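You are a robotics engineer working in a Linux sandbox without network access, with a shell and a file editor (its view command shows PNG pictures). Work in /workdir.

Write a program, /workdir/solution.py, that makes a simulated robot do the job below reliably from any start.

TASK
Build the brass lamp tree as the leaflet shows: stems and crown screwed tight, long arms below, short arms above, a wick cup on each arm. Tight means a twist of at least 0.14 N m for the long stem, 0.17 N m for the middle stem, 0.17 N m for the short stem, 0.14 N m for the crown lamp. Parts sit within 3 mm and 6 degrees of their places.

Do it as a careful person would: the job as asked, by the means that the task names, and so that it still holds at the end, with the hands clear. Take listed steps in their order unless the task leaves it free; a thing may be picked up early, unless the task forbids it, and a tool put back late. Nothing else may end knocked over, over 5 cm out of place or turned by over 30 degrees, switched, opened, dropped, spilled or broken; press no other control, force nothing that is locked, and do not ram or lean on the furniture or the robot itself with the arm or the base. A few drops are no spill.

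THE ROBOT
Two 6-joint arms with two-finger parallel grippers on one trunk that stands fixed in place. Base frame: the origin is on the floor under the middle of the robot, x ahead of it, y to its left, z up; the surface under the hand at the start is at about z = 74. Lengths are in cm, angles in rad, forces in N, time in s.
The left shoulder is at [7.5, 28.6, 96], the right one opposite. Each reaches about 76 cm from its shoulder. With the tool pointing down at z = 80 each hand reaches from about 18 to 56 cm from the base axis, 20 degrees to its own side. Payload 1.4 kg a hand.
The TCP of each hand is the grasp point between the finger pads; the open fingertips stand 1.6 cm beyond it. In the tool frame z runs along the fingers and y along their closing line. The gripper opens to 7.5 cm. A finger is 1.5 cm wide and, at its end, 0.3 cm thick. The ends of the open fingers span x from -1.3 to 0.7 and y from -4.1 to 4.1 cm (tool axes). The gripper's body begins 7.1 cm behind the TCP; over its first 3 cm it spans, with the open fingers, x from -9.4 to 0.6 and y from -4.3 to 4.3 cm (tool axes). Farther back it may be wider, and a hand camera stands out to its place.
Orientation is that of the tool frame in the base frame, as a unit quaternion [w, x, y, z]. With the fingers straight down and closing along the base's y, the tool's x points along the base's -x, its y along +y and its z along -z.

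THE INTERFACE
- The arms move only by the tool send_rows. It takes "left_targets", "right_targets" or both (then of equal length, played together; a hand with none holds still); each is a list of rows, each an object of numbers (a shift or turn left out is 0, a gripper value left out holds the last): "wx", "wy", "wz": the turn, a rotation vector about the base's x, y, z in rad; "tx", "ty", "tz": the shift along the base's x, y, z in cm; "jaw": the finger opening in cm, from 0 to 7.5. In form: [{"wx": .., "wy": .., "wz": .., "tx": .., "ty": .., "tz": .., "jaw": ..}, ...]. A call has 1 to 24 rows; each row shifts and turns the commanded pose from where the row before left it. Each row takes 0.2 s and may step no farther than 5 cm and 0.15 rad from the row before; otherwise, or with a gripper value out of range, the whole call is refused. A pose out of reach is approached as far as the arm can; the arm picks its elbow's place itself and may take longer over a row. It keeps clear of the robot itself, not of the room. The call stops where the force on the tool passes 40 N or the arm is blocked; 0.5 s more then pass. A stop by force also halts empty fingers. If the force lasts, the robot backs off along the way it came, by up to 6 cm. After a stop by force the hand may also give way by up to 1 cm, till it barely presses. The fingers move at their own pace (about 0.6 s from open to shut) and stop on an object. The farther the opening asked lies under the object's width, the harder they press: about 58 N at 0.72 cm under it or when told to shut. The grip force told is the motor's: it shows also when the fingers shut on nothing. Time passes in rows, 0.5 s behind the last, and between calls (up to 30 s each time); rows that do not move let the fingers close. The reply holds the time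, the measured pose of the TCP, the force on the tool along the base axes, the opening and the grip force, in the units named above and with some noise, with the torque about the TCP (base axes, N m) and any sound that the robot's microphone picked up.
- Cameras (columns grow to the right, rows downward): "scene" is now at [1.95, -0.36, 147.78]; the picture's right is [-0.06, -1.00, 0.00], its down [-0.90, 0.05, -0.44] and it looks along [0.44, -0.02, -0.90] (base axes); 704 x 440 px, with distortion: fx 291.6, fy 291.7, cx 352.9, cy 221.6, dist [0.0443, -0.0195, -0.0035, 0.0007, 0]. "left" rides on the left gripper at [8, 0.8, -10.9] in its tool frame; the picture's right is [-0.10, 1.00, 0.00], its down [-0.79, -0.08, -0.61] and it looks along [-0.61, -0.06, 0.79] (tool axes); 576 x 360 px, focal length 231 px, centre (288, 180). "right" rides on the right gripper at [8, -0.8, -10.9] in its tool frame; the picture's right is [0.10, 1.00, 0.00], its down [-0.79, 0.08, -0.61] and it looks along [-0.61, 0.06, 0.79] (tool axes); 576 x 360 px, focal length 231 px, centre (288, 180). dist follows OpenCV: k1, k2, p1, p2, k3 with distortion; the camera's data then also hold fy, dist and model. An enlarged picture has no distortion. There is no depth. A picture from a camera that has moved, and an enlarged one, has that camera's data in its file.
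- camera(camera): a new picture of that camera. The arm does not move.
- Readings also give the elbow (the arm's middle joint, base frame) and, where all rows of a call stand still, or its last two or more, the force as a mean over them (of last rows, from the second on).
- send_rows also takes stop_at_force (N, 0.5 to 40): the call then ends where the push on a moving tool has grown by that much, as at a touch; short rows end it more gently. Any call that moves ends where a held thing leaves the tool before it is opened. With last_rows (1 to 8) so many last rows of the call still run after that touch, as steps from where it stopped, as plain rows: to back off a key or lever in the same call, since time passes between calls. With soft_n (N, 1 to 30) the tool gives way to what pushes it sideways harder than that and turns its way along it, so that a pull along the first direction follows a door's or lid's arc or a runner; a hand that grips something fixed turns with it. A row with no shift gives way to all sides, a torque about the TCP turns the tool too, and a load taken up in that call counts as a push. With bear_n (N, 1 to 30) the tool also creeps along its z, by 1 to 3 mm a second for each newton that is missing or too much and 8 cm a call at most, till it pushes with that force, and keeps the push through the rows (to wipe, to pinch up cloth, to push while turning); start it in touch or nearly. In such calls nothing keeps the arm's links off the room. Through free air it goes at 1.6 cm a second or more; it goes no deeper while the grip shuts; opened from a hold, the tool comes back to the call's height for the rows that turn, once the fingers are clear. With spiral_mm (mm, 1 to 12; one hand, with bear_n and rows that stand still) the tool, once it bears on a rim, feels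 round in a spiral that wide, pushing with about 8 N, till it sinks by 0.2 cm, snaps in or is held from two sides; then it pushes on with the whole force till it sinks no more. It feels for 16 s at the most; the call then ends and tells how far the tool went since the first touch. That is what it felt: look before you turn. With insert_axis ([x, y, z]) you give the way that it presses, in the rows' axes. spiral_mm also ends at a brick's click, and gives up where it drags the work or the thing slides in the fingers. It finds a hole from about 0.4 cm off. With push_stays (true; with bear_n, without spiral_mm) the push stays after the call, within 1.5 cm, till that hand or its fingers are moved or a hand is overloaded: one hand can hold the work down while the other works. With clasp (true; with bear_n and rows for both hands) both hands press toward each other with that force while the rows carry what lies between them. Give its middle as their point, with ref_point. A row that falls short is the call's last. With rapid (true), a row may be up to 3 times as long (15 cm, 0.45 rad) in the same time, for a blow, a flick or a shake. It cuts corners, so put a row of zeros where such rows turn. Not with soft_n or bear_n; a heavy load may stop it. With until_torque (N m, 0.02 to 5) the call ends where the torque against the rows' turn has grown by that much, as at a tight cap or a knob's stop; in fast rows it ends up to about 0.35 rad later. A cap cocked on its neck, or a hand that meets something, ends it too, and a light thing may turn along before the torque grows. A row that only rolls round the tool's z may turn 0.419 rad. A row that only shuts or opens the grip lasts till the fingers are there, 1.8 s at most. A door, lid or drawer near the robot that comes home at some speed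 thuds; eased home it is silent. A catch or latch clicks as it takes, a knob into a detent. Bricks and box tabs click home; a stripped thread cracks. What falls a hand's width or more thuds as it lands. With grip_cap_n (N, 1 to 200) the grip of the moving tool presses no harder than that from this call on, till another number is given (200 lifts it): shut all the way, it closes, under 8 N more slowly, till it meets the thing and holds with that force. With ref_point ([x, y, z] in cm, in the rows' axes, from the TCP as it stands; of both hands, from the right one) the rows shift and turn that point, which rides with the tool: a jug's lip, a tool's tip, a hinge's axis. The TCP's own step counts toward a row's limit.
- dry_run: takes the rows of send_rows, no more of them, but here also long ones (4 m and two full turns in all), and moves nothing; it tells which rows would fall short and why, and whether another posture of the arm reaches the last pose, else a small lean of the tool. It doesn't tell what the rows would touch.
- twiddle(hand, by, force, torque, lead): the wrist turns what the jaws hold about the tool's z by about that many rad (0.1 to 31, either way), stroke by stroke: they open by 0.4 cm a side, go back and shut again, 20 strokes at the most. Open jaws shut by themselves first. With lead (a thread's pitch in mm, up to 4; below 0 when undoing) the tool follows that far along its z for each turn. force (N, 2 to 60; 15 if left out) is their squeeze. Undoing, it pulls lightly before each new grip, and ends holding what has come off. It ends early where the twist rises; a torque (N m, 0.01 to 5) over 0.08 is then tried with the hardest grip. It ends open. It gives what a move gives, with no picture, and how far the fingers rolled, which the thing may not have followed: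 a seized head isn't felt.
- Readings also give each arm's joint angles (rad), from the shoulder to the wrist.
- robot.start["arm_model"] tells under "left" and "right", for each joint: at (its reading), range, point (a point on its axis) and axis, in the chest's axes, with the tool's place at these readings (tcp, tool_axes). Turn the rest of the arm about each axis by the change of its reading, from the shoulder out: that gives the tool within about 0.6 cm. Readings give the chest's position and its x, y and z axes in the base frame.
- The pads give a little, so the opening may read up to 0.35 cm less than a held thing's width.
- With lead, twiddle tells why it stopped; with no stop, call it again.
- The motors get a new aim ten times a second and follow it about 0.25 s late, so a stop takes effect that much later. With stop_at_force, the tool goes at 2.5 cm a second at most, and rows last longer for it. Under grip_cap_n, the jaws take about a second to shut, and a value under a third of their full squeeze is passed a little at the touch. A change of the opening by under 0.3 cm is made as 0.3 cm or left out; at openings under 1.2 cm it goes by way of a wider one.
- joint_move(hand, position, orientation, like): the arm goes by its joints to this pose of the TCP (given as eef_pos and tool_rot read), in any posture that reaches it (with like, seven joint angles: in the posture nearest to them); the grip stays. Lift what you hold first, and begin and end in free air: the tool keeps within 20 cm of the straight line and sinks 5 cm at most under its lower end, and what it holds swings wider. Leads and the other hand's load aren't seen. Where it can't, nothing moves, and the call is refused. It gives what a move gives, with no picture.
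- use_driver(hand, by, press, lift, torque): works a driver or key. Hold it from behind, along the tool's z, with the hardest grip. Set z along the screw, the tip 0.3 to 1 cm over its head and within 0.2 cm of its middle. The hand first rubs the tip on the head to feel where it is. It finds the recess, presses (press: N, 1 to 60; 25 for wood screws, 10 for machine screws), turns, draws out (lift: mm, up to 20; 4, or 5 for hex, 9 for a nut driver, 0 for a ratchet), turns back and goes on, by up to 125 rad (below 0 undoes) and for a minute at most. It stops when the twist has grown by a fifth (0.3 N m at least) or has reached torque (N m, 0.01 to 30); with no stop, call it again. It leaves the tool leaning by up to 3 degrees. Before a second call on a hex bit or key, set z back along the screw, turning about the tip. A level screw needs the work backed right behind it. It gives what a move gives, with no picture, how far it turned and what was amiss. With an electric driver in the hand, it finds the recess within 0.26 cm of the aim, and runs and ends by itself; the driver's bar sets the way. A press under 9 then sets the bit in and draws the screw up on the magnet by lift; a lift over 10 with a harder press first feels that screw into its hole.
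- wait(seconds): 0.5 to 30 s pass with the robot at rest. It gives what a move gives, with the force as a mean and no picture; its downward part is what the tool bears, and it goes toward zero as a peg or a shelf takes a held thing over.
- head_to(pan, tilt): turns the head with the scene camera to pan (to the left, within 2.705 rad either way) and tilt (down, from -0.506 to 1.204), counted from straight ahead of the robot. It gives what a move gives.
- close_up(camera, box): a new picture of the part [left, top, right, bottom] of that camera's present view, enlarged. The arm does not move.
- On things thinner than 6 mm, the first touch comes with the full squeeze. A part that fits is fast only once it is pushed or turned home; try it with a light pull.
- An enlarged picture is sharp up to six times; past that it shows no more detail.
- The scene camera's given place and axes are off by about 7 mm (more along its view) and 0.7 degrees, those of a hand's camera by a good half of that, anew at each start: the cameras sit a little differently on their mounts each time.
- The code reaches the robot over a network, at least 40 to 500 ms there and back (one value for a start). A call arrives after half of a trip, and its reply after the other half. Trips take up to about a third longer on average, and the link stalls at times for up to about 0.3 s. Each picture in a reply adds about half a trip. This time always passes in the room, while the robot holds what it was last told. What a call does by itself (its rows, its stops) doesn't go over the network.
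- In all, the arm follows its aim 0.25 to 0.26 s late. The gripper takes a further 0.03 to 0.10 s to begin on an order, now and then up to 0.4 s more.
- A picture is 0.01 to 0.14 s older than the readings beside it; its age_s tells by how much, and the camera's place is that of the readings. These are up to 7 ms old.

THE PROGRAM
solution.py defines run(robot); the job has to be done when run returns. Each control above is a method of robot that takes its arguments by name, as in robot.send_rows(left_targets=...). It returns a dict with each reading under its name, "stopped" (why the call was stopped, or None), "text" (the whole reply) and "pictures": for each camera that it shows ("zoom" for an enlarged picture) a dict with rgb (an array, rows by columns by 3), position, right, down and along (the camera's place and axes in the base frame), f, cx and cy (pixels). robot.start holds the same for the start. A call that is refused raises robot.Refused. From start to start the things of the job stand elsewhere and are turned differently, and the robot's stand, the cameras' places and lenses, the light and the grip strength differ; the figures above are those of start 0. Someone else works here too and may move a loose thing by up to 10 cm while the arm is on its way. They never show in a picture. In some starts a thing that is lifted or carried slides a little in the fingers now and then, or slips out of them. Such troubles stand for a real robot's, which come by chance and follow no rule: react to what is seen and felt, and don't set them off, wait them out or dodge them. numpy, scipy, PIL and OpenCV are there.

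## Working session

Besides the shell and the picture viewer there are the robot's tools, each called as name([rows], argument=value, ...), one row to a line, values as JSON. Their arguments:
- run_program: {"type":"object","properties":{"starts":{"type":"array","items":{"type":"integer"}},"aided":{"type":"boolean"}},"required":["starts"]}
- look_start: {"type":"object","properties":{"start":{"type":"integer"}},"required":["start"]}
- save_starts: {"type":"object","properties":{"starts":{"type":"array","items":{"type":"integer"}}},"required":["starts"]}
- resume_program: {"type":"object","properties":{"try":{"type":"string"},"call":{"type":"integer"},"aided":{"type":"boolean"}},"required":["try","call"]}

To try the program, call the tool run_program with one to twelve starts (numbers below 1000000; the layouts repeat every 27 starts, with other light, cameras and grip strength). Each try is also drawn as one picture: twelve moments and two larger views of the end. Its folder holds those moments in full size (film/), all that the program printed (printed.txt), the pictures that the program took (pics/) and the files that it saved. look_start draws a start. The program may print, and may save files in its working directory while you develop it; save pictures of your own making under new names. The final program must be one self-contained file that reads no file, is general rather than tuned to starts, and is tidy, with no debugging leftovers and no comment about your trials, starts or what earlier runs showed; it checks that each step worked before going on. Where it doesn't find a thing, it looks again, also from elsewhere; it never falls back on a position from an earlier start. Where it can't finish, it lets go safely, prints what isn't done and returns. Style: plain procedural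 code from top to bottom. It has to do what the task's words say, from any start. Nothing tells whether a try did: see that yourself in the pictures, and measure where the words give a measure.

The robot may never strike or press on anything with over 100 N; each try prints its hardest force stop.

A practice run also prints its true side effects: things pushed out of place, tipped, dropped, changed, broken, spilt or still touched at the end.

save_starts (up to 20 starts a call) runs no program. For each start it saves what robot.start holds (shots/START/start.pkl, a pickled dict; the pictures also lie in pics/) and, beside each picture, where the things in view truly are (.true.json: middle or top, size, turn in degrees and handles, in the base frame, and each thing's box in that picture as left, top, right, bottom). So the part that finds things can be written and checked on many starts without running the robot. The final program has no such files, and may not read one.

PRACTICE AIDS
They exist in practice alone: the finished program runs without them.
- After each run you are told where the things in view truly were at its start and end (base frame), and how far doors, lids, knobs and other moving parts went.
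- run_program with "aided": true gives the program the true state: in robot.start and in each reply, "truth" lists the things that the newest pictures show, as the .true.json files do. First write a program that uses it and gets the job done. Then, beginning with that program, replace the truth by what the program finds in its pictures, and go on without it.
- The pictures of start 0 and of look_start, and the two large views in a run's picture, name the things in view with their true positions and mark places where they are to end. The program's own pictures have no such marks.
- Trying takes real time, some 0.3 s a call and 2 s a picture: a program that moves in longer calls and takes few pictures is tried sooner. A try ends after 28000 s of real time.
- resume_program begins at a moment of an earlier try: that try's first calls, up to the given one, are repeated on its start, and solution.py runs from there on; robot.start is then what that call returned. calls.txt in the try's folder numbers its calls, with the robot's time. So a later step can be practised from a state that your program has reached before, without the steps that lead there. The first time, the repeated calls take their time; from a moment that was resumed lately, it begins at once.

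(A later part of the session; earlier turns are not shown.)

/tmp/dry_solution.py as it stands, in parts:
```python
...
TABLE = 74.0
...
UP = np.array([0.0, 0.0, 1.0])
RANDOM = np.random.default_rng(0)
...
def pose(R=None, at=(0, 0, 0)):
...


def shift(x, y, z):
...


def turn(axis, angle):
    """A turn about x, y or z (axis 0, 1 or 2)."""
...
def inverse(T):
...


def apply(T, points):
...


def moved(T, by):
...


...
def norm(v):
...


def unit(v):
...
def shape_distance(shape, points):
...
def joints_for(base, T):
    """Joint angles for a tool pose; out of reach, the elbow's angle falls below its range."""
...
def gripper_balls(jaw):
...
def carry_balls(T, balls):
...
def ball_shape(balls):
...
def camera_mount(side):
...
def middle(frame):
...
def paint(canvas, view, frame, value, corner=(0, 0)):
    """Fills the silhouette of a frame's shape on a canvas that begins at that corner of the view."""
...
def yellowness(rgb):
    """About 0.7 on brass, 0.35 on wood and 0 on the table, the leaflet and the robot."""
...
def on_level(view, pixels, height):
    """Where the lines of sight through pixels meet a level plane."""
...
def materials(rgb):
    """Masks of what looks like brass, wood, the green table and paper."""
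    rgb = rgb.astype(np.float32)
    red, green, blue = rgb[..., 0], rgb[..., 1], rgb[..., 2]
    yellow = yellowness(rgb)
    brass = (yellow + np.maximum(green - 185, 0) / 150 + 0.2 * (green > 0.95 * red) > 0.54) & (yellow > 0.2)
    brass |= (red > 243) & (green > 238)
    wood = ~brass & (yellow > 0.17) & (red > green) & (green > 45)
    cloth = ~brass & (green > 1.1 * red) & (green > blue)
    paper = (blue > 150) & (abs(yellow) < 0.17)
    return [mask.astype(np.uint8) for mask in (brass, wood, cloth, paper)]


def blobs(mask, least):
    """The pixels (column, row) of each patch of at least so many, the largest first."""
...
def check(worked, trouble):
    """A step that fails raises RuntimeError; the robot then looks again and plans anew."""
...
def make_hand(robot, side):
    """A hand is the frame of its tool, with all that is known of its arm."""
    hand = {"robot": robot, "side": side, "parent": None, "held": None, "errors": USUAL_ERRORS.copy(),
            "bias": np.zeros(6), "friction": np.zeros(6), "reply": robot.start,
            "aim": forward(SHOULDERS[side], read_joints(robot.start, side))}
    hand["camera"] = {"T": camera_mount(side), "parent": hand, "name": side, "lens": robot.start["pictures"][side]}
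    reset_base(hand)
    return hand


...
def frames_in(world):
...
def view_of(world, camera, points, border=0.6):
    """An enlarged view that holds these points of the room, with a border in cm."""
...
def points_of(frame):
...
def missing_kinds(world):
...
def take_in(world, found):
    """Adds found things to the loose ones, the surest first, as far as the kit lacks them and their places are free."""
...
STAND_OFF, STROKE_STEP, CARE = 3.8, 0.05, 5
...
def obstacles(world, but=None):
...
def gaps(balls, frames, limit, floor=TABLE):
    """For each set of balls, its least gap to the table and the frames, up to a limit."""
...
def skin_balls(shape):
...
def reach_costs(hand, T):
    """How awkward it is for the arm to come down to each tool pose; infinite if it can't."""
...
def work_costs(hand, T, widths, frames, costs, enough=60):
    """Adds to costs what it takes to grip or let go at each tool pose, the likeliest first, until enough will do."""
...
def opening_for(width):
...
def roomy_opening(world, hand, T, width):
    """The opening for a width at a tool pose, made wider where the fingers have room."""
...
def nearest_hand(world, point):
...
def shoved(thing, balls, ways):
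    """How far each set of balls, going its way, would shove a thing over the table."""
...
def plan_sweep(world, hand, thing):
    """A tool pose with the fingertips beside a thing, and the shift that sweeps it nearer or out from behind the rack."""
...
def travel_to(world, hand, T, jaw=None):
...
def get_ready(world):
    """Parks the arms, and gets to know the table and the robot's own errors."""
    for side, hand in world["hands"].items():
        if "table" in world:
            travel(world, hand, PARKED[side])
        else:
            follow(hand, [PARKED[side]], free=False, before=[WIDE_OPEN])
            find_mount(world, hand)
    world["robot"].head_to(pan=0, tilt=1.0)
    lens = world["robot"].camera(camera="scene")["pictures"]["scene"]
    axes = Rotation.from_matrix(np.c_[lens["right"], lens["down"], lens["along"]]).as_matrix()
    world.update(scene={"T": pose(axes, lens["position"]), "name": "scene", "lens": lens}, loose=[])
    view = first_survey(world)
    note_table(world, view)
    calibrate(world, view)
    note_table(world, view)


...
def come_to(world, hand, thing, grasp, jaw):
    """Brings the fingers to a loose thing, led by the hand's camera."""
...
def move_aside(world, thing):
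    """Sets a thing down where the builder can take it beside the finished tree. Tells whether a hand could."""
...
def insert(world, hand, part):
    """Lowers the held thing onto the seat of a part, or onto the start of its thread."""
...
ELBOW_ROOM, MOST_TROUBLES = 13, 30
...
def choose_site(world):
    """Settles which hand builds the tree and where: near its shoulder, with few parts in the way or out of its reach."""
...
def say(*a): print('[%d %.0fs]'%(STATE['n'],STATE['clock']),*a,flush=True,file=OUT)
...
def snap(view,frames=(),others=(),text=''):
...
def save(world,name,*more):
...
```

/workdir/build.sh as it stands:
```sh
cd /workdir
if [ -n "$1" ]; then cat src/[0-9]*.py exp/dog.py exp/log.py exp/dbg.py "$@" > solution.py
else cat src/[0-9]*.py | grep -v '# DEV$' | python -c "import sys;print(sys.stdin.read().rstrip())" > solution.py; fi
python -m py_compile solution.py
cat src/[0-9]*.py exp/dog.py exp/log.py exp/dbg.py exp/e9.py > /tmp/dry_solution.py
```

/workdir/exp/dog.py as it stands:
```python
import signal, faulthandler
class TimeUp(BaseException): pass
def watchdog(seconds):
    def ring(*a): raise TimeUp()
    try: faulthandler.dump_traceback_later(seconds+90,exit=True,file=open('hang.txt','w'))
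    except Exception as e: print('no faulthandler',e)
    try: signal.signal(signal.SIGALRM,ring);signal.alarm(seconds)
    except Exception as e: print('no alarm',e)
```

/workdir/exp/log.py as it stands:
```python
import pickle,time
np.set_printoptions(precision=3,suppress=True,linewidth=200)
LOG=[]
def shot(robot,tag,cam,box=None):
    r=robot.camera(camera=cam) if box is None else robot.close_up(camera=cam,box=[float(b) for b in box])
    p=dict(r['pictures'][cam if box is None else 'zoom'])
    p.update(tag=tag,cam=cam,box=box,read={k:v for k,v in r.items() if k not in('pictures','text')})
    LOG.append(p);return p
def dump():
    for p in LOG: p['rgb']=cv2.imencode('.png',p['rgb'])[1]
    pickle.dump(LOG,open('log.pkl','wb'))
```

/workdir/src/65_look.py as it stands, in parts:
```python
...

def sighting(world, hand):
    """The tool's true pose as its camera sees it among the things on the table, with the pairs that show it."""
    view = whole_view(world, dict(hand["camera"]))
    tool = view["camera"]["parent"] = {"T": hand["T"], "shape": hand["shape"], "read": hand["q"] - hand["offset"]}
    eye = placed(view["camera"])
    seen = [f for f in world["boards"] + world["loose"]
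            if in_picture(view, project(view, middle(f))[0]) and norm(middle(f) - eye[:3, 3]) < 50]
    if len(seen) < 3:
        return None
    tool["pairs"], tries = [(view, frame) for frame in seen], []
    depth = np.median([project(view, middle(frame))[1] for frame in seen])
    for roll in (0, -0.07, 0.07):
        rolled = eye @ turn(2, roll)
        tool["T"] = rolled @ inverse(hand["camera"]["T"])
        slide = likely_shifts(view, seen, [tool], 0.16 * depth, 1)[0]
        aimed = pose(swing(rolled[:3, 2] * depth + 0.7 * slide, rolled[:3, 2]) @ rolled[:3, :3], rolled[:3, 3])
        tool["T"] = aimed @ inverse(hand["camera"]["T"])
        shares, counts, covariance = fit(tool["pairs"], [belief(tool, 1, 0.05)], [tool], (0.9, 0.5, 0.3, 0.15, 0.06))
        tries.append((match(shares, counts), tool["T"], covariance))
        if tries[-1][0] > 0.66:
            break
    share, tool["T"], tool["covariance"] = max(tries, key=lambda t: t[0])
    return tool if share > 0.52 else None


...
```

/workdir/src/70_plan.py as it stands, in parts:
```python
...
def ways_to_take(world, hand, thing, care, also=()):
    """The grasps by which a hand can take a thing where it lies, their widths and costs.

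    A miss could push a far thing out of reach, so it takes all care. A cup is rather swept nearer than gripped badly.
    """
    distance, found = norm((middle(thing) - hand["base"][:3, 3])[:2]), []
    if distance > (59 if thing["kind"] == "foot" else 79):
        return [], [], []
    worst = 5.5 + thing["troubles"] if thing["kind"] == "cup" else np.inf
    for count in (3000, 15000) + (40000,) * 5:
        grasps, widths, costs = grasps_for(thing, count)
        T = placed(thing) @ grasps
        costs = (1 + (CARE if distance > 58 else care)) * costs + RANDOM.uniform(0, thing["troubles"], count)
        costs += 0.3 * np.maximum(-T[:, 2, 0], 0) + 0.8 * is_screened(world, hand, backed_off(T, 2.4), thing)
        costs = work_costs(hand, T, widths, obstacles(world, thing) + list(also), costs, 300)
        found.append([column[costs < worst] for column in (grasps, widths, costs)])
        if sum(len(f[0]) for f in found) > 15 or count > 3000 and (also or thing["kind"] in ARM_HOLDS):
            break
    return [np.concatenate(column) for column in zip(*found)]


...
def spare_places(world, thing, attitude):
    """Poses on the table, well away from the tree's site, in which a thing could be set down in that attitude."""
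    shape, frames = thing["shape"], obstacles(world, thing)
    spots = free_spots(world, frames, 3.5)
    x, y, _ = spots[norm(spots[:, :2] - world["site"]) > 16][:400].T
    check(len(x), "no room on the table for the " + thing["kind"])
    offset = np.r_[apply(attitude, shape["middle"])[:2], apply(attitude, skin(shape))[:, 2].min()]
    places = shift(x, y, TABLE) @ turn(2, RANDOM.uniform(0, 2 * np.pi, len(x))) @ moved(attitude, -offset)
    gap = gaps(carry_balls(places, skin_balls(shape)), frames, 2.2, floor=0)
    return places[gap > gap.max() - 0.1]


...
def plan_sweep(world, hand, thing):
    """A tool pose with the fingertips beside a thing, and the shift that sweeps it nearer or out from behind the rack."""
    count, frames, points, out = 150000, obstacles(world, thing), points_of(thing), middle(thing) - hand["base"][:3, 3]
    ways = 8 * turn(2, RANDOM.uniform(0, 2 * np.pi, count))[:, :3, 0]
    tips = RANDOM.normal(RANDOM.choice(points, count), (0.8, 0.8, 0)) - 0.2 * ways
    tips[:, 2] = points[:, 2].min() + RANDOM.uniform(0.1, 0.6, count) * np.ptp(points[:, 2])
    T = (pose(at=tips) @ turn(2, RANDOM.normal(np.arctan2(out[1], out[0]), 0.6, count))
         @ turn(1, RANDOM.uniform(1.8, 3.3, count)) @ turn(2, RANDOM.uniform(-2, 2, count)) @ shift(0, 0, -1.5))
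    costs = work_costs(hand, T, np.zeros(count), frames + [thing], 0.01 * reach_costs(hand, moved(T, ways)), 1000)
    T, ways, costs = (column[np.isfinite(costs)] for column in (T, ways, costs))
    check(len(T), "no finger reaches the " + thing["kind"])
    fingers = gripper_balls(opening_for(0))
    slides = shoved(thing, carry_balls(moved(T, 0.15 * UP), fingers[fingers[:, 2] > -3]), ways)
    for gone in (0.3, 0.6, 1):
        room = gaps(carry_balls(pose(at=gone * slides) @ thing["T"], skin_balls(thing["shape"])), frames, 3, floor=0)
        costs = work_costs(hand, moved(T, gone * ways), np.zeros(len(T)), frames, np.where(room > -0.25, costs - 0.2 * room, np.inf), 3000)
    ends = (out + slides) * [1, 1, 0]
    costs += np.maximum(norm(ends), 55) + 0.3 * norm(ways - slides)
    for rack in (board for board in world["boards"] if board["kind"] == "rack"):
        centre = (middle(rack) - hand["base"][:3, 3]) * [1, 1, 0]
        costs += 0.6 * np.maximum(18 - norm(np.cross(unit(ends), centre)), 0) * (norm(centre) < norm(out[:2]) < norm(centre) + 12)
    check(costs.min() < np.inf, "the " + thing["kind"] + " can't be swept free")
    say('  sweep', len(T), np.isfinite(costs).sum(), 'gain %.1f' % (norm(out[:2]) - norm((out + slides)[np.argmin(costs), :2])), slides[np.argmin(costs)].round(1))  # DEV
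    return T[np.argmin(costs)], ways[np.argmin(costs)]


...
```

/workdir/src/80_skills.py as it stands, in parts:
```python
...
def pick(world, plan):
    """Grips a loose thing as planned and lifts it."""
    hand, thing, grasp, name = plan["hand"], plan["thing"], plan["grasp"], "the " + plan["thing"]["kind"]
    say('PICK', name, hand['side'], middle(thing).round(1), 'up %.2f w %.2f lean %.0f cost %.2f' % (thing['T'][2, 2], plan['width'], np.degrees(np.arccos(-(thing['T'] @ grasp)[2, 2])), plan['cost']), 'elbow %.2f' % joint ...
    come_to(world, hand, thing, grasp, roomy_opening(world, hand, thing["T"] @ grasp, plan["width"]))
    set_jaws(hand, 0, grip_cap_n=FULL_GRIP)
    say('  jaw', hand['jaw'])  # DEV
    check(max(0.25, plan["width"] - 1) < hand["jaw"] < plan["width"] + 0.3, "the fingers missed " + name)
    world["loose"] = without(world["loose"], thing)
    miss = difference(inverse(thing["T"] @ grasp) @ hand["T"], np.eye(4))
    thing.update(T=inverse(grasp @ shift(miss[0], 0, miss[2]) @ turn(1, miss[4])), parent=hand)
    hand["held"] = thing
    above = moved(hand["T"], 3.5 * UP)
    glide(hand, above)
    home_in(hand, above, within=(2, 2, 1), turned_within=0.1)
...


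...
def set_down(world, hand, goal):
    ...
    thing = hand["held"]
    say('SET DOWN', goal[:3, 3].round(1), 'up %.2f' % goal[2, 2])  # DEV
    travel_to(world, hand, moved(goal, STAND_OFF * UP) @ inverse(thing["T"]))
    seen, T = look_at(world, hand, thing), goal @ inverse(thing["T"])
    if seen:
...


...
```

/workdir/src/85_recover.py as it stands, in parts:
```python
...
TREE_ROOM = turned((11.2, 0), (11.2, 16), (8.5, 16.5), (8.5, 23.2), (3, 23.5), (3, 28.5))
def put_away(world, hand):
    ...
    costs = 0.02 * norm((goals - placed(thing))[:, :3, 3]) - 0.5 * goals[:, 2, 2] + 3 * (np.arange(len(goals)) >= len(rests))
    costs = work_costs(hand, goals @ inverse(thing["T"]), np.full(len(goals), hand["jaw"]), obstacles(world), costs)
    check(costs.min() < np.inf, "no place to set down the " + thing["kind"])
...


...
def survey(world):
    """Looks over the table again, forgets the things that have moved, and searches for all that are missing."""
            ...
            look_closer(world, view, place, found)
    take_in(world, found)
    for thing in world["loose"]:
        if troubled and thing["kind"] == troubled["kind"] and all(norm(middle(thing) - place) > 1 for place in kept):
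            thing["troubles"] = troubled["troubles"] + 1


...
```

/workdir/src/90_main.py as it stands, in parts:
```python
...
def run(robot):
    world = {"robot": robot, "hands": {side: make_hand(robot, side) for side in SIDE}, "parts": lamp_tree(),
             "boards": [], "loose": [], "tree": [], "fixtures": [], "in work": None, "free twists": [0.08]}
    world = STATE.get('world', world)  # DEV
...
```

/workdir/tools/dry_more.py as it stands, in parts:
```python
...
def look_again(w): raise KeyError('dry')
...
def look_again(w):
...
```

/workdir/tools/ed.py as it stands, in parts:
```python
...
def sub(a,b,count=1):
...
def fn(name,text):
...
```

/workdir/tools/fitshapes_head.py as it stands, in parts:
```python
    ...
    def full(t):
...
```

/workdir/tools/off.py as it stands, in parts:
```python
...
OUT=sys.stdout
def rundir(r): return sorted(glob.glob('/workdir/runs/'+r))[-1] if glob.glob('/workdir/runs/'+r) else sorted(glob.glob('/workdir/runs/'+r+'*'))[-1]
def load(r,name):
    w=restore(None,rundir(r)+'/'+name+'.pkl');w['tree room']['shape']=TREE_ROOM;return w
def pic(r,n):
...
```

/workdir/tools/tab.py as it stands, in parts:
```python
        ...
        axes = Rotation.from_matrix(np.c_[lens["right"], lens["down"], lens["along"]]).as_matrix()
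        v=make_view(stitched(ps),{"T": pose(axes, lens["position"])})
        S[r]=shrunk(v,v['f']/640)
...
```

```bash
cd /workdir && python - <<'E'
exec(open('/workdir/tools/ed.py').read())
fn('make_view','''
def make_camera(name, picture, T, parent=None):
    """A camera's frame. Its tones undo the cast and the glare with which that picture shows the green table."""
    colours = cv2.blur(picture["rgb"], (5, 5)).reshape(-1, 3) + 1.0
    green = colours[:, 1] / colours[:, 0] * (colours[:, 1] > 0.6 * np.median(colours[:, 1]))
    table = np.median(colours[green > 0.9 * np.percentile(green, 96)], 0)
    gains = np.array([0.77, 1, 0.86]) * np.clip(table[1], 85, 125) / table
    tones = np.stack([np.interp(range(256), (0, 225, 255), (0, 225 * gain, 255 * max(gain, 1))) for gain in gains], 1)
    return {"name": name, "lens": picture, "T": T, "parent": parent, "tones": np.minimum(tones, 255).astype(np.uint8)[None]}


def make_view(picture, camera):
    return {"rgb": cv2.LUT(picture["rgb"], camera["tones"]), "f": picture["f"], "camera": camera, "levels": {},
            "centre": np.array([picture["cx"], picture["cy"]]) - 0.5}
''')
sub('{"T": camera_mount(side), "parent": hand, "name": side, "lens": robot.start["pictures"][side]}','make_camera(side, robot.start["pictures"][side], camera_mount(side), hand)')
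sub('{"T": pose(axes, lens["position"]), "name": "scene", "lens": lens}','make_camera("scene", lens, pose(axes, lens["position"]))')
sub('(green > 1.1 * red)','(green > 1.17 * red)')
E
cat > exp/g.py <<'E'
LIMIT=500; MOST_TROUBLES=1
def build_tree(world):
    get_ready(world)
    say('MISSING',missing_kinds(world),[round(t['quality'],2) for t in world['loose']])
    if missing_kinds(world): survey(world)
    choose_site(world);save(world,'w%d'%STATE['n'])
    say('MISSING',missing_kinds(world))
    for p in world['parts']: p['done']=True
trial=_run
E
cat > tools/tab4.py <<'E'
exec(open('/workdir/tools/off.py').read())
G=[]
for d in sorted(os.listdir('/workdir/shots'),key=int):
    st=pickle.load(open('/workdir/shots/%s/start.pkl'%d,'rb'))
    g=np.array([make_camera(c,st['pictures'][c],None)['tones'][0,200]/200 for c in ('scene','left','right')]);G.append(g)
    if abs(g-1).max()>.09: print(d,*g,file=OUT)
print(np.median(G,0),st['pictures']['left']['rgb'].dtype,file=OUT)
E
python tools/tab4.py; bash build.sh exp/g.py
```

```text
2 [0.985 1.    1.   ] [1.025 1.    1.01 ] [0.905 0.95  0.975]
12 [1.015 1.    0.98 ] [1.14 1.   0.92] [1.01 1.   0.97]
23 [0.985 1.    1.01 ] [0.905 0.925 0.915] [0.965 1.    1.03 ]
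2004 [1.03  1.    0.955] [0.875 0.96  0.95 ] [0.945 1.    1.01 ]
2006 [1.015 1.    0.98 ] [0.94  0.945 0.94 ] [0.865 0.88  0.865]
2015 [0.775 0.785 0.755] [0.95  0.975 0.985] [0.995 1.    0.995]
2031 [1.025 1.    0.965] [1.02 0.98 0.93] [0.96  0.945 0.9  ]
2034 [0.855 1.    1.08 ] [0.975 1.    1.005] [0.97  1.    0.995]
2036 [0.975 1.    1.005] [0.97  1.    1.035] [0.85  0.885 0.895]
2037 [1.005 1.    0.98 ] [0.89  0.895 0.885] [1.005 1.    0.975]
[[0.99  1.    0.995]
 [0.975 1.    0.985]
 [0.98  1.    0.985]] uint8
```

```bash
cd /workdir && python - <<'E'
exec(open('/workdir/tools/ed.py').read())
sub('''def sighting(world, hand):''','''def note_strays(world):
    """Notes brass that lies where nothing is known to lie, for someone may have moved a thing there."""
    view = view_of(world, world["scene"], np.array([(x, y, TABLE) for x in (18, 64) for y in (-58, 56)]))
    known = np.zeros(view["rgb"].shape[:2], np.uint8)
    for frame in frames_in(world):
        paint(known, view, frame, 1)
    strange = (yellowness(cv2.blur(view["rgb"], (2, 2)) + 0.0) > 0.5) & (1 - cv2.dilate(known, None, iterations=4))
    for pixels in blobs(strange, 40):
        spots = on_level(view, pixels[::len(pixels) // 20], TABLE + 1.2)
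        world["strays"].append({"T": np.eye(4), "shape": ball_shape(np.insert(spots, 3, 1.5, 1))})
        say('STRAY', spots.mean(0).round(1), len(pixels)); snap(view, [], [], 'stray')  # DEV


def sighting(world, hand):''')
sub('''    come_to(world, hand, thing, grasp, roomy_opening(''','''    world["strays"] = []
    note_strays(world)
    come_to(world, hand, thing, grasp, roomy_opening(''')
sub('''    travel_to(world, hand, moved(goal, STAND_OFF * UP) @ inverse(thing["T"]))
''','''    note_strays(world)
    balls = [carry_balls(goal @ inverse(thing["T"]), gripper_balls(opening_for(hand["jaw"]))), carry_balls(goal, skin_balls(thing["shape"]))]
    check(gaps(np.vstack(balls), world["strays"], 1, floor=0) > 0, "something lies where the " + thing["kind"] + " is to go")
    travel_to(world, hand, moved(goal, STAND_OFF * UP) @ inverse(thing["T"]))
''')
sub('''    shape, frames = thing["shape"], obstacles(world, thing)
''','''    shape, frames = thing["shape"], obstacles(world, thing) + world["strays"]
''')
sub('''np.full(len(goals), hand["jaw"]), obstacles(world), costs)''','''np.full(len(goals), hand["jaw"]), obstacles(world) + world["strays"], costs)''')
sub('''"fixtures": [], "in work"''','''"fixtures": [], "strays": [], "in work"''')
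sub('''    take_in(world, found)
    for thing in world["loose"]:
        if troubled''','''    take_in(world, found)
    world["strays"] = []
    note_strays(world)
    for thing in world["loose"]:
        if troubled''')
sub('''    check(max(0.25, plan["width"] - 1) < hand["jaw"]''','''    check(max(0.25, plan["width"] - 1 - 2 * thing["troubles"]) < hand["jaw"]''')
sub('''    worst = 5.5 + thing["troubles"] if thing["kind"] == "cup" else np.inf
''','''    worst = (5.5 if thing["kind"] == "cup" else 10) + thing["troubles"]
''')
sub('''so it takes all care. A cup is rather swept nearer than gripped badly.''','''so it takes all care, and is rather swept nearer than gripped badly.''')
sub('''    ways = 8 * turn(2, RANDOM.uniform(0, 2 * np.pi, count))[:, :3, 0]
    tips = RANDOM.normal(RANDOM.choice(points, count), (0.8, 0.8, 0)) - 0.2 * ways
    tips[:, 2] = points[:, 2].min() + RANDOM.uniform(0.1, 0.6, count) * np.ptp(points[:, 2])
    T = (pose(at=tips) @ turn(2, RANDOM.normal(np.arctan2(out[1], out[0]), 0.6, count))
         @ turn(1, RANDOM.uniform(1.8, 3.3, count)) @ turn(2, RANDOM.uniform(-2, 2, count)) @ shift(0, 0, -1.5))
    costs = work_costs(hand, T, np.zeros(count), frames + [thing], 0.01 * reach_costs(hand, moved(T, ways)), 1000)
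    T, ways, costs = (column[np.isfinite(costs)] for column in (T, ways, costs))
    check(len(T), "no finger reaches the " + thing["kind"])
''','''    ways = 8 * turn(2, RANDOM.normal(np.arctan2(-out[1], -out[0]), 1.1, count))[:, :3, 0]
    tips = RANDOM.normal(RANDOM.choice(points, count), (0.3, 0.3, 0)) - RANDOM.uniform(0.06, 0.3, (count, 1)) * ways
    tips[:, 2] = points[:, 2].min() + RANDOM.uniform(0.1, 0.6, count) * np.ptp(points[:, 2])
    T = (turn(2, RANDOM.normal(np.arctan2(out[1], out[0]), 0.5, count)) @ turn(1, RANDOM.uniform(1.8, 3.3, count))
         @ turn(2, RANDOM.uniform(-2, 2, count)) @ shift(0, 0, -1.5))
    T = moved(RANDOM.choice(T[np.argsort(reach_costs(hand, moved(T, middle(thing) + UP / 2)) + RANDOM.uniform(0, 3, count))[:3000]], count), tips)
    in_air = shape_distance(thing["shape"], apply(inverse(thing["T"]), apply(T, [(0, 0, 1.3), (0, 0, 0.5)]).reshape(-1, 3))).reshape(-1, 2).min(1) > 0.3
    costs = np.where(in_air, 0.01 * reach_costs(hand, moved(T, ways)) + 0.4 * ways @ unit(out) + RANDOM.uniform(0, 8, count), np.inf)
    able = np.isfinite(work_costs(hand, T, np.zeros(count), frames + [thing], costs, 1000))
    check(able.any(), "no finger reaches the " + thing["kind"])
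    T, ways = T[able], ways[able]
    costs = work_costs(hand, T, np.zeros(len(T)), frames + [thing], 0, 1000) - 0.7 * reach_costs(hand, T)
''')
E
cat > tools/sw.py <<'E'
exec(open('/workdir/tools/off.py').read())
def say(*a): print(*a,file=OUT)
for r,n,at in (('1071',194,(73,-3)),('1044',182,(73,-3)),('1039',54,(78,-34)),('1039',172,(80,-26)),('1049',74,(74,-42)),('1049',188,(68,-33)),('1049',367,(66,-23)),('1066',57,(77,-35)),('1040',0,(90,-30))):
    r='033_start'+r;fs=sorted(int(os.path.basename(f)[1:-4]) for f in glob.glob(rundir(r)+'/w*.pkl'));w=load(r,'w%d'%min(fs,key=lambda k:abs(k-n)))
    t=min(w['loose'],key=lambda t:norm(middle(t)[:2]-at));h=nearest_hand(w,middle(t));t0=time.time()
    say(r,t['kind'],middle(t).round(1),'D %.1f'%norm((middle(t)-h['base'][:3,3])[:2]))
    try:
        T,way=plan_sweep(w,h,t);say('   ',way.round(1),'q',joints_for(h['base'],T).round(2),'lean %.0f'%np.degrees(np.arccos(-T[2,2])),'tip',(apply(T,(0,0,1.5))-middle(t)).round(1),'%.1fs'%(time.time()-t0))
    except RuntimeError as e: say(e)
E
timeout 550 python tools/sw.py
```

```text
033_start1071 short arm [73.4 -3.3 75.2] D 71.8
  sweep 24 2 gain -0.1 [0.  0.2 0. ]
    [-7.4  3.1  0. ] q [ 0.38  1.34  1.01 -0.15  0.21 -1.84] lean 56 tip [-0.8  0.8  0.3] 1.1s
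033_start1044 short arm [72.8 -3.  75.1] D 71.9
  sweep 23 2 gain 0.0 [0. 0. 0.]
    [-6.2  5.1  0. ] q [ 0.42  1.31  1.06 -0.23  0.13 -1.56] lean 58 tip [-1.6  1.2  0.6] 1.0s
033_start1039 cup [ 78.7 -34.3  75.5] D 73.2
  sweep 155 34 gain 0.8 [-1.5 -6.9  0. ]
    [-1.6 -7.8  0. ] q [ 0.04  1.45  0.86 -0.22  0.03 -1.8 ] lean 61 tip [0.3 3.3 0.3] 1.0s
033_start1039 cup [ 80.5 -26.   75.5] D 75.0
  sweep 591 156 gain 0.5 [-0.4 -7.2  0. ]
    [-1.  -7.9  0. ] q [ 0.08  1.48  0.79 -0.19 -0.24  1.64] lean 62 tip [-1.2  1.9 -0.2] 1.4s
033_start1049 cup [ 74.2 -42.   75.5] D 69.6
  sweep 27 1 gain -0.5 [ 0.1 -2.5  0. ]
    [-4.5 -6.6  0. ] q [-0.12  1.28  1.05 -0.07  0.31 -1.69] lean 54 tip [0.9 3.7 0.1] 0.9s
033_start1049 short arm [ 67.9 -33.5  74.5] D 62.4
  sweep 339 4 gain 3.8 [-3.8  2.9  0. ]
    [-7.5  2.8  0. ] q [-0.05  1.28  0.89  0.14 -0.09 -0.06] lean 48 tip [ 4.4 -3.4  0.3] 1.9s
033_start1049 short arm [ 66.6 -23.   74.5] D 61.4
the short arm can't be swept free
033_start1066 cup [ 77.3 -35.5  75.5] D 73.3
  sweep 157 42 gain 1.7 [-2.6 -7.3  0. ]
    [-2.3 -7.6  0. ] q [-0.06  1.39  0.95 -0.3  -0.09  1.31] lean 64 tip [-0.7  2.6  0.3] 1.0s
033_start1040 cup [ 78.5 -29.   75.5] D 71.8
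  sweep 93 10 gain -0.2 [ 0.2 -0.1  0. ]
    [-1.2 -7.9  0. ] q [ 0.07  1.31  1.    0.   -0.39  1.81] lean 52 tip [-2.   1.4 -0.4] 1.1s
```

```bash
cd /workdir && python - <<'E'
exec(open('/workdir/tools/ed.py').read())
fn('plan_sweep','''
def plan_sweep(world, hand, thing):
    """A tool pose with the fingertips beside a thing, and the shift that sweeps it nearer or out from behind the rack."""
    count, frames, points, out = 200000, obstacles(world, thing), points_of(thing), middle(thing) - hand["base"][:3, 3]
    ways = 8 * turn(2, RANDOM.normal(np.arctan2(-out[1], -out[0]), 1.1, count))[:, :3, 0]
    tips = RANDOM.normal(RANDOM.choice(points, count), (0.4, 0.4, 0)) - RANDOM.uniform(0.06, 0.3, (count, 1)) * ways
    tips[:, 2] = points[:, 2].min() + RANDOM.uniform(0.1, 0.6, count) * np.ptp(points[:, 2])
    T = (pose(at=tips) @ turn(2, RANDOM.normal(np.arctan2(out[1], out[0]), 0.4, count))
         @ turn(1, RANDOM.normal(2.3, 0.35, count)) @ turn(2, RANDOM.uniform(-2, 2, count)) @ shift(0, 0, -1.5))
    fingers = gripper_balls(opening_for(0))
    fingers = fingers[fingers[:, 2] > -3]
    able = np.flatnonzero(np.isfinite(reach_costs(hand, T) + reach_costs(hand, moved(T, ways))))[:30000]
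    able = able[gaps(carry_balls(T[able], fingers), frames + [thing], 0.2) > 0.05][:3000]
    costs = work_costs(hand, T[able], np.zeros(len(able)), frames + [thing], 0, 3000)
    T, ways, costs = (column[np.isfinite(costs)] for column in (T[able], ways[able], costs / 2))
    check(len(T), "no finger reaches the " + thing["kind"])
    slides = shoved(thing, carry_balls(moved(T, 0.15 * UP), fingers), ways)
    for gone in (0.3, 0.6, 1):
        room = gaps(carry_balls(pose(at=gone * slides) @ thing["T"], skin_balls(thing["shape"])), frames, 3, floor=0)
        costs = work_costs(hand, moved(T, gone * ways), np.zeros(len(T)), frames, np.where(room > -0.25, costs - 0.2 * room, np.inf), 3000)
    ends = (out + slides) * [1, 1, 0]
    costs += np.maximum(norm(ends), 55) + 0.3 * norm(ways - slides) + 5 * (norm(slides) < 1)
    for rack in (board for board in world["boards"] if board["kind"] == "rack"):
        centre = (middle(rack) - hand["base"][:3, 3]) * [1, 1, 0]
        costs += 0.6 * np.maximum(18 - norm(np.cross(unit(ends), centre)), 0) * (norm(centre) < norm(out[:2]) < norm(centre) + 12)
    check(costs.min() < np.inf, "the " + thing["kind"] + " can't be swept free")
    say('  sweep', len(able), len(T), np.isfinite(costs).sum(), 'gain %.1f' % (norm(out[:2]) - norm((out + slides)[np.argmin(costs), :2])), slides[np.argmin(costs)].round(1))  # DEV
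    return T[np.argmin(costs)], ways[np.argmin(costs)]
''')
E
/usr/bin/time -v timeout 550 python tools/sw.py 2>&1 | grep -v '^\s[A-LN-Z]\|Major\|Minor' || timeout 550 python tools/sw.py
```

```text
bash: line 607: /usr/bin/time: No such file or directory
```

```bash
cd /workdir && echo "import resource;say(resource.getrusage(0).ru_maxrss/1e3,'MB')" >> tools/sw.py; timeout 550 python tools/sw.py
```

```text
033_start1071 short arm [73.4 -3.3 75.2] D 71.8
  sweep 1000 430 135 gain 6.3 [-5.3 -3.8  0. ]
    [-6.8 -4.3  0. ] q [ 0.5   1.58  0.52 -0.05 -0.18 -0.88] lean 64 tip [0.6 3.5 0.5] 1.8s
033_start1044 short arm [72.8 -3.  75.1] D 71.9
  sweep 909 383 111 gain -0.4 [-0.1  1.1  0. ]
    [-5.2  6.1  0. ] q [ 0.35  1.36  0.97 -0.25 -0.09  1.09] lean 62 tip [-0.7  0.8  0.2] 1.6s
033_start1039 cup [ 78.7 -34.3  75.5] D 73.2
  sweep 355 224 146 gain 7.2 [-7.4 -2.4  0. ]
    [-7.2 -3.5  0. ] q [-0.08  1.38  0.85 -0.01 -0.11  1.6 ] lean 54 tip [-1.3  0.6  0.3] 0.9s
033_start1039 cup [ 80.5 -26.   75.5] D 75.0
  sweep 298 237 86 gain 3.3 [-3.2 -6.4  0. ]
    [-3.5 -7.2  0. ] q [ 0.06  1.53  0.58  0.1   0.32 -1.73] lean 56 tip [-1.1  1.8 -0.1] 0.8s
033_start1049 cup [ 74.2 -42.   75.5] D 69.6
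  sweep 1057 506 302 gain 7.5 [-7.4  1.5  0. ]
    [-7.8  1.8  0. ] q [-0.24  1.43  0.56  0.41  0.07  0.91] lean 44 tip [-1.1 -1.   0.3] 2.2s
033_start1049 short arm [ 67.9 -33.5  74.5] D 62.4
  sweep 930 816 311 gain 2.0 [-2.8 -7.4  0. ]
    [-2.9 -7.4  0. ] q [ 0.01  1.21  0.99  0.21 -0.15  0.15] lean 43 tip [1.7 0.4 0.2] 4.9s
033_start1049 short arm [ 66.6 -23.   74.5] D 61.4
  sweep 577 524 140 gain 3.2 [-4.3  5.6  0. ]
    [-4.6  6.5  0. ] q [0.1  1.17 1.12 0.07 0.13 0.4 ] lean 46 tip [2.4 1.7 0.3] 3.0s
033_start1066 cup [ 77.3 -35.5  75.5] D 73.3
  sweep 301 203 137 gain 6.0 [-6.5 -4.2  0. ]
    [-7.  -3.8  0. ] q [-0.04  1.53  0.45  0.37  0.11 -1.7 ] lean 46 tip [-1.  -0.8  0.2] 1.1s
033_start1040 cup [ 78.5 -29.   75.5] D 71.8
  sweep 665 395 266 gain 6.5 [-6.6 -4.   0. ]
    [-6.5 -4.7  0. ] q [ 0.04  1.32  0.96 -0.06  0.12 -1.37] lean 54 tip [-1.2  0.3  0.2] 1.9s
431.552 MB
```

```bash
cd /workdir && python - <<'E'
exec(open('/workdir/tools/ed.py').read())
sub('''    costs += np.maximum(norm(ends), 55) + 0.3 * norm(ways - slides) + 5 * (norm(slides) < 1)
''','''    costs = costs / (1 + thing["troubles"]) + np.maximum(norm(ends), 55) + 0.3 * norm(ways - slides) + 5 * (norm(slides) < 2)
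''')
sub("ways[able], costs / 2))","ways[able], costs))")
E
sed -i "s/h=nearest_hand(w,middle(t));/h=nearest_hand(w,middle(t));t['troubles']=1;/" tools/sw.py; timeout 550 python tools/sw.py | grep -v '^033'
cat > exp/g.py <<'E'
LIMIT=600; MOST_TROUBLES=3
def build_tree(world):
    if "site" in world: look_again(world)
    else:
        get_ready(world)
        say('MISSING',missing_kinds(world),[round(float(t['quality']),2) for t in world['loose']],world['scene']['tones'][0,200])
        if missing_kinds(world): survey(world)
        choose_site(world)
    save(world,'w%d'%STATE['n'])
    say('MISSING',missing_kinds(world))
    for k in ('short arm','cup'):
        move_aside(world,min((t for t in world['loose'] if t['kind']==k),key=lambda t:middle(t)[0]))
    for p in world['parts']: p['done']=True
trial=_run
E
bash build.sh exp/g.py; cat tools/smoke.py | head -30; cat tools/dry_more.py tools/dryall.sh
```

```text
  sweep 1000 430 135 gain 6.3 [-5.3 -3.8  0. ]
    [-6.8 -4.3  0. ] q [ 0.5   1.58  0.52 -0.05 -0.18 -0.88] lean 64 tip [0.6 3.5 0.5] 1.9s
  sweep 909 383 111 gain 2.4 [-0.  -7.4  0. ]
    [-0.5 -8.   0. ] q [ 0.42  1.52  0.45  0.34  0.24 -1.4 ] lean 49 tip [-1.3  3.5  0.6] 1.7s
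  sweep 355 224 146 gain 7.2 [-7.4 -2.4  0. ]
    [-7.2 -3.5  0. ] q [-0.08  1.38  0.85 -0.01 -0.11  1.6 ] lean 54 tip [-1.3  0.6  0.3] 1.0s
  sweep 298 237 86 gain 3.3 [-3.2 -6.4  0. ]
    [-3.5 -7.2  0. ] q [ 0.06  1.53  0.58  0.1   0.32 -1.73] lean 56 tip [-1.1  1.8 -0.1] 0.8s
  sweep 1057 506 302 gain 7.5 [-7.4  1.5  0. ]
    [-7.8  1.8  0. ] q [-0.24  1.43  0.56  0.41  0.07  0.91] lean 44 tip [-1.1 -1.   0.3] 2.4s
  sweep 930 816 311 gain 2.0 [-2.8 -7.4  0. ]
    [-2.9 -7.4  0. ] q [ 0.01  1.21  0.99  0.21 -0.15  0.15] lean 43 tip [1.7 0.4 0.2] 4.6s
  sweep 577 524 140 gain 3.2 [-4.3  5.6  0. ]
    [-4.6  6.5  0. ] q [0.1  1.17 1.12 0.07 0.13 0.4 ] lean 46 tip [2.4 1.7 0.3] 2.7s
  sweep 301 203 137 gain 6.0 [-6.5 -4.2  0. ]
    [-7.  -3.8  0. ] q [-0.04  1.53  0.45  0.37  0.11 -1.7 ] lean 46 tip [-1.  -0.8  0.2] 1.1s
  sweep 665 395 266 gain 6.5 [-6.6 -4.   0. ]
    [-6.5 -4.7  0. ] q [ 0.04  1.32  0.96 -0.06  0.12 -1.37] lean 54 tip [-1.2  0.3  0.2] 1.9s
432.872 MB
# crash test: recovery code on recorded (mismatched) pictures. usage: smoke.py run tNNN
s=open('/workdir/tools/dry.py').read();exec(open('/workdir/tools/off.py').read());exec(s[s.index('class R:'):s.index('def first_survey')])
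name,t=sys.argv[1:3];r=R();w=restore(r,rundir(name)+'/'+t+'.pkl');w['tree room']['shape']=TREE_ROOM
for h in SIDE: r.q[h]=w['hands'][h]['q']-w['hands'][h]['offset'];r.T[h]=w['hands'][h]['aim'];r.jaw[h]=w['hands'][h]['jaw']
todo=[int(l.split()[0]) for l in open(rundir(name)+'/calls.txt') if l.split()[-1]=='close_up' and int(l.split()[0])>STATE['n']]
def close_up(**k): return dict(pictures=dict(zoom=pic(name,todo.pop(0))))
r.close_up=close_up;r.width=.5;save=snap=lambda *a:0;MOST_TROUBLES=3;_run(r)
def true_of(*a): return ''
_sr=R.send_rows
def send_rows(s,**k):
    out=_sr(s,**k)
    for h in SIDE: out[h+'_wrist_torque']=[0,0,.1+.3*(STATE.get('strokes',0)>22)]
    if k.get('rapid'): STATE['strokes']=STATE.get('strokes',0)+1
    return out
R.send_rows=send_rows
_sd=screw_down
def screw_down(w,p):
    STATE['strokes']=0;r.width=5.6 if p['kind']=='crown' else 2.16;STATE['h']=.5;_sd(w,p);STATE['h']=0;w['tree'][0]['T']=w['tree'][0]['T']@turn(2,-RANDOM.uniform(0,1))
for k in WEIGHTS: WEIGHTS[k]=0
FRICTION_BY_LEVER*=0;USUAL_BIAS*=0
def watch(w,h,t,play,part):
    if t is part: part['T']=part['seat']@shift(0,0,STATE.get('h',0))
    return True
def view_of(w,c,*a): return {"camera":c}
refit=turn_to_slots=turn_to_arms=fit=snap=lambda *a,**k:1
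find_foot=lambda *a:0
is_gone=lambda *a:False
survey=lambda w:0
def look_again(w): raise KeyError('dry')
_sighting=sighting
def sighting(w,h):
    eye=placed(h['camera']);n=sum(np.all(abs(pixels_in(h['camera'],middle(f))-[288,180])<[286,178]) and norm(middle(f)-eye[:3,3])<50 for f in w['boards']+w['loose']);_say('SIGHT',n)
    return _sighting(w,h) if n>=3 else None
def look_again(w):
    if STATE.get('again',0)>3 or not w['in work'] or w['in work']['troubles']==0: STATE['again']=0;raise KeyError('dry')
    STATE['again']=STATE.get('again',0)+1
find_hand=lambda *a:0
cd /workdir
(timeout 550 python tools/dry.py $(seq 0 2 25) > /tmp/d0.txt 2>&1 & timeout 550 python tools/dry.py $(seq 1 2 25) > /tmp/d1.txt 2>&1; wait)
cat /tmp/d0.txt /tmp/d1.txt | awk '/=== layout/{n=$3;p=0;e="";t=""} /SIGHT/{if($NF<4)t=t" s"$NF} /SITE/{s=$0;sub(/.*SITE /,"",s);sub(/cost.*/,"",s)} /PICK/{p++; if($(NF-2)>2.8||$NF<0.8)t=t" "$5 substr($6,1,1) "=" $(NF-2) "/" $NF} /SWEEP/{t=t" SWEEP"$4} /TROUBLE/{e=$0} /Error/{if(e=="")e=$0} /NOPATH/{t=t" np"$NF} /cpu/{print n,s,"picks",p,$2,$4,t,e}' | sort -n
```

```bash
cd /workdir && echo 'note_strays=lambda *a:0' >> tools/dry_more.py && python - <<'E'
s=open('/workdir/tools/off.py').read()
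s=s.replace("w['tree room']['shape']=TREE_ROOM;return w","""w['tree room']['shape']=TREE_ROOM;w.setdefault('strays',[])
    for c in [w['scene']]+[h['camera'] for h in w['hands'].values()]: c.setdefault('tones',make_camera('',c['lens'],0)['tones'])
    return w""")
open('/workdir/tools/off.py','w').write(s)
E
timeout 100 python tools/dry.py 3 | tail -3; python - <<'E'
exec(open('/workdir/tools/off.py').read())
def say(*a): print(*a,file=OUT)
snap=lambda *a:0
r='033_start1066';w=load(r,'w57');p=pic(r,8)
class R:
    def close_up(s,**k): say(k);return {'pictures':{'zoom':p}}
w['robot']=R();w['loose']=w['loose'][3:];note_strays(w);say(gaps(np.array([[40,0,75,1.]]),w['strays'],100,floor=0))
E
```

```text
[718 1673s] HUB three-slot hub 3 yaw 121.2
The lamp tree is built.
[724 1681s] cpu 25 mem 225
{'camera': 'scene', 'box': [59.29940214079056, 66.75152720267619, 656.4969586165087, 440.0]}
73.9
```

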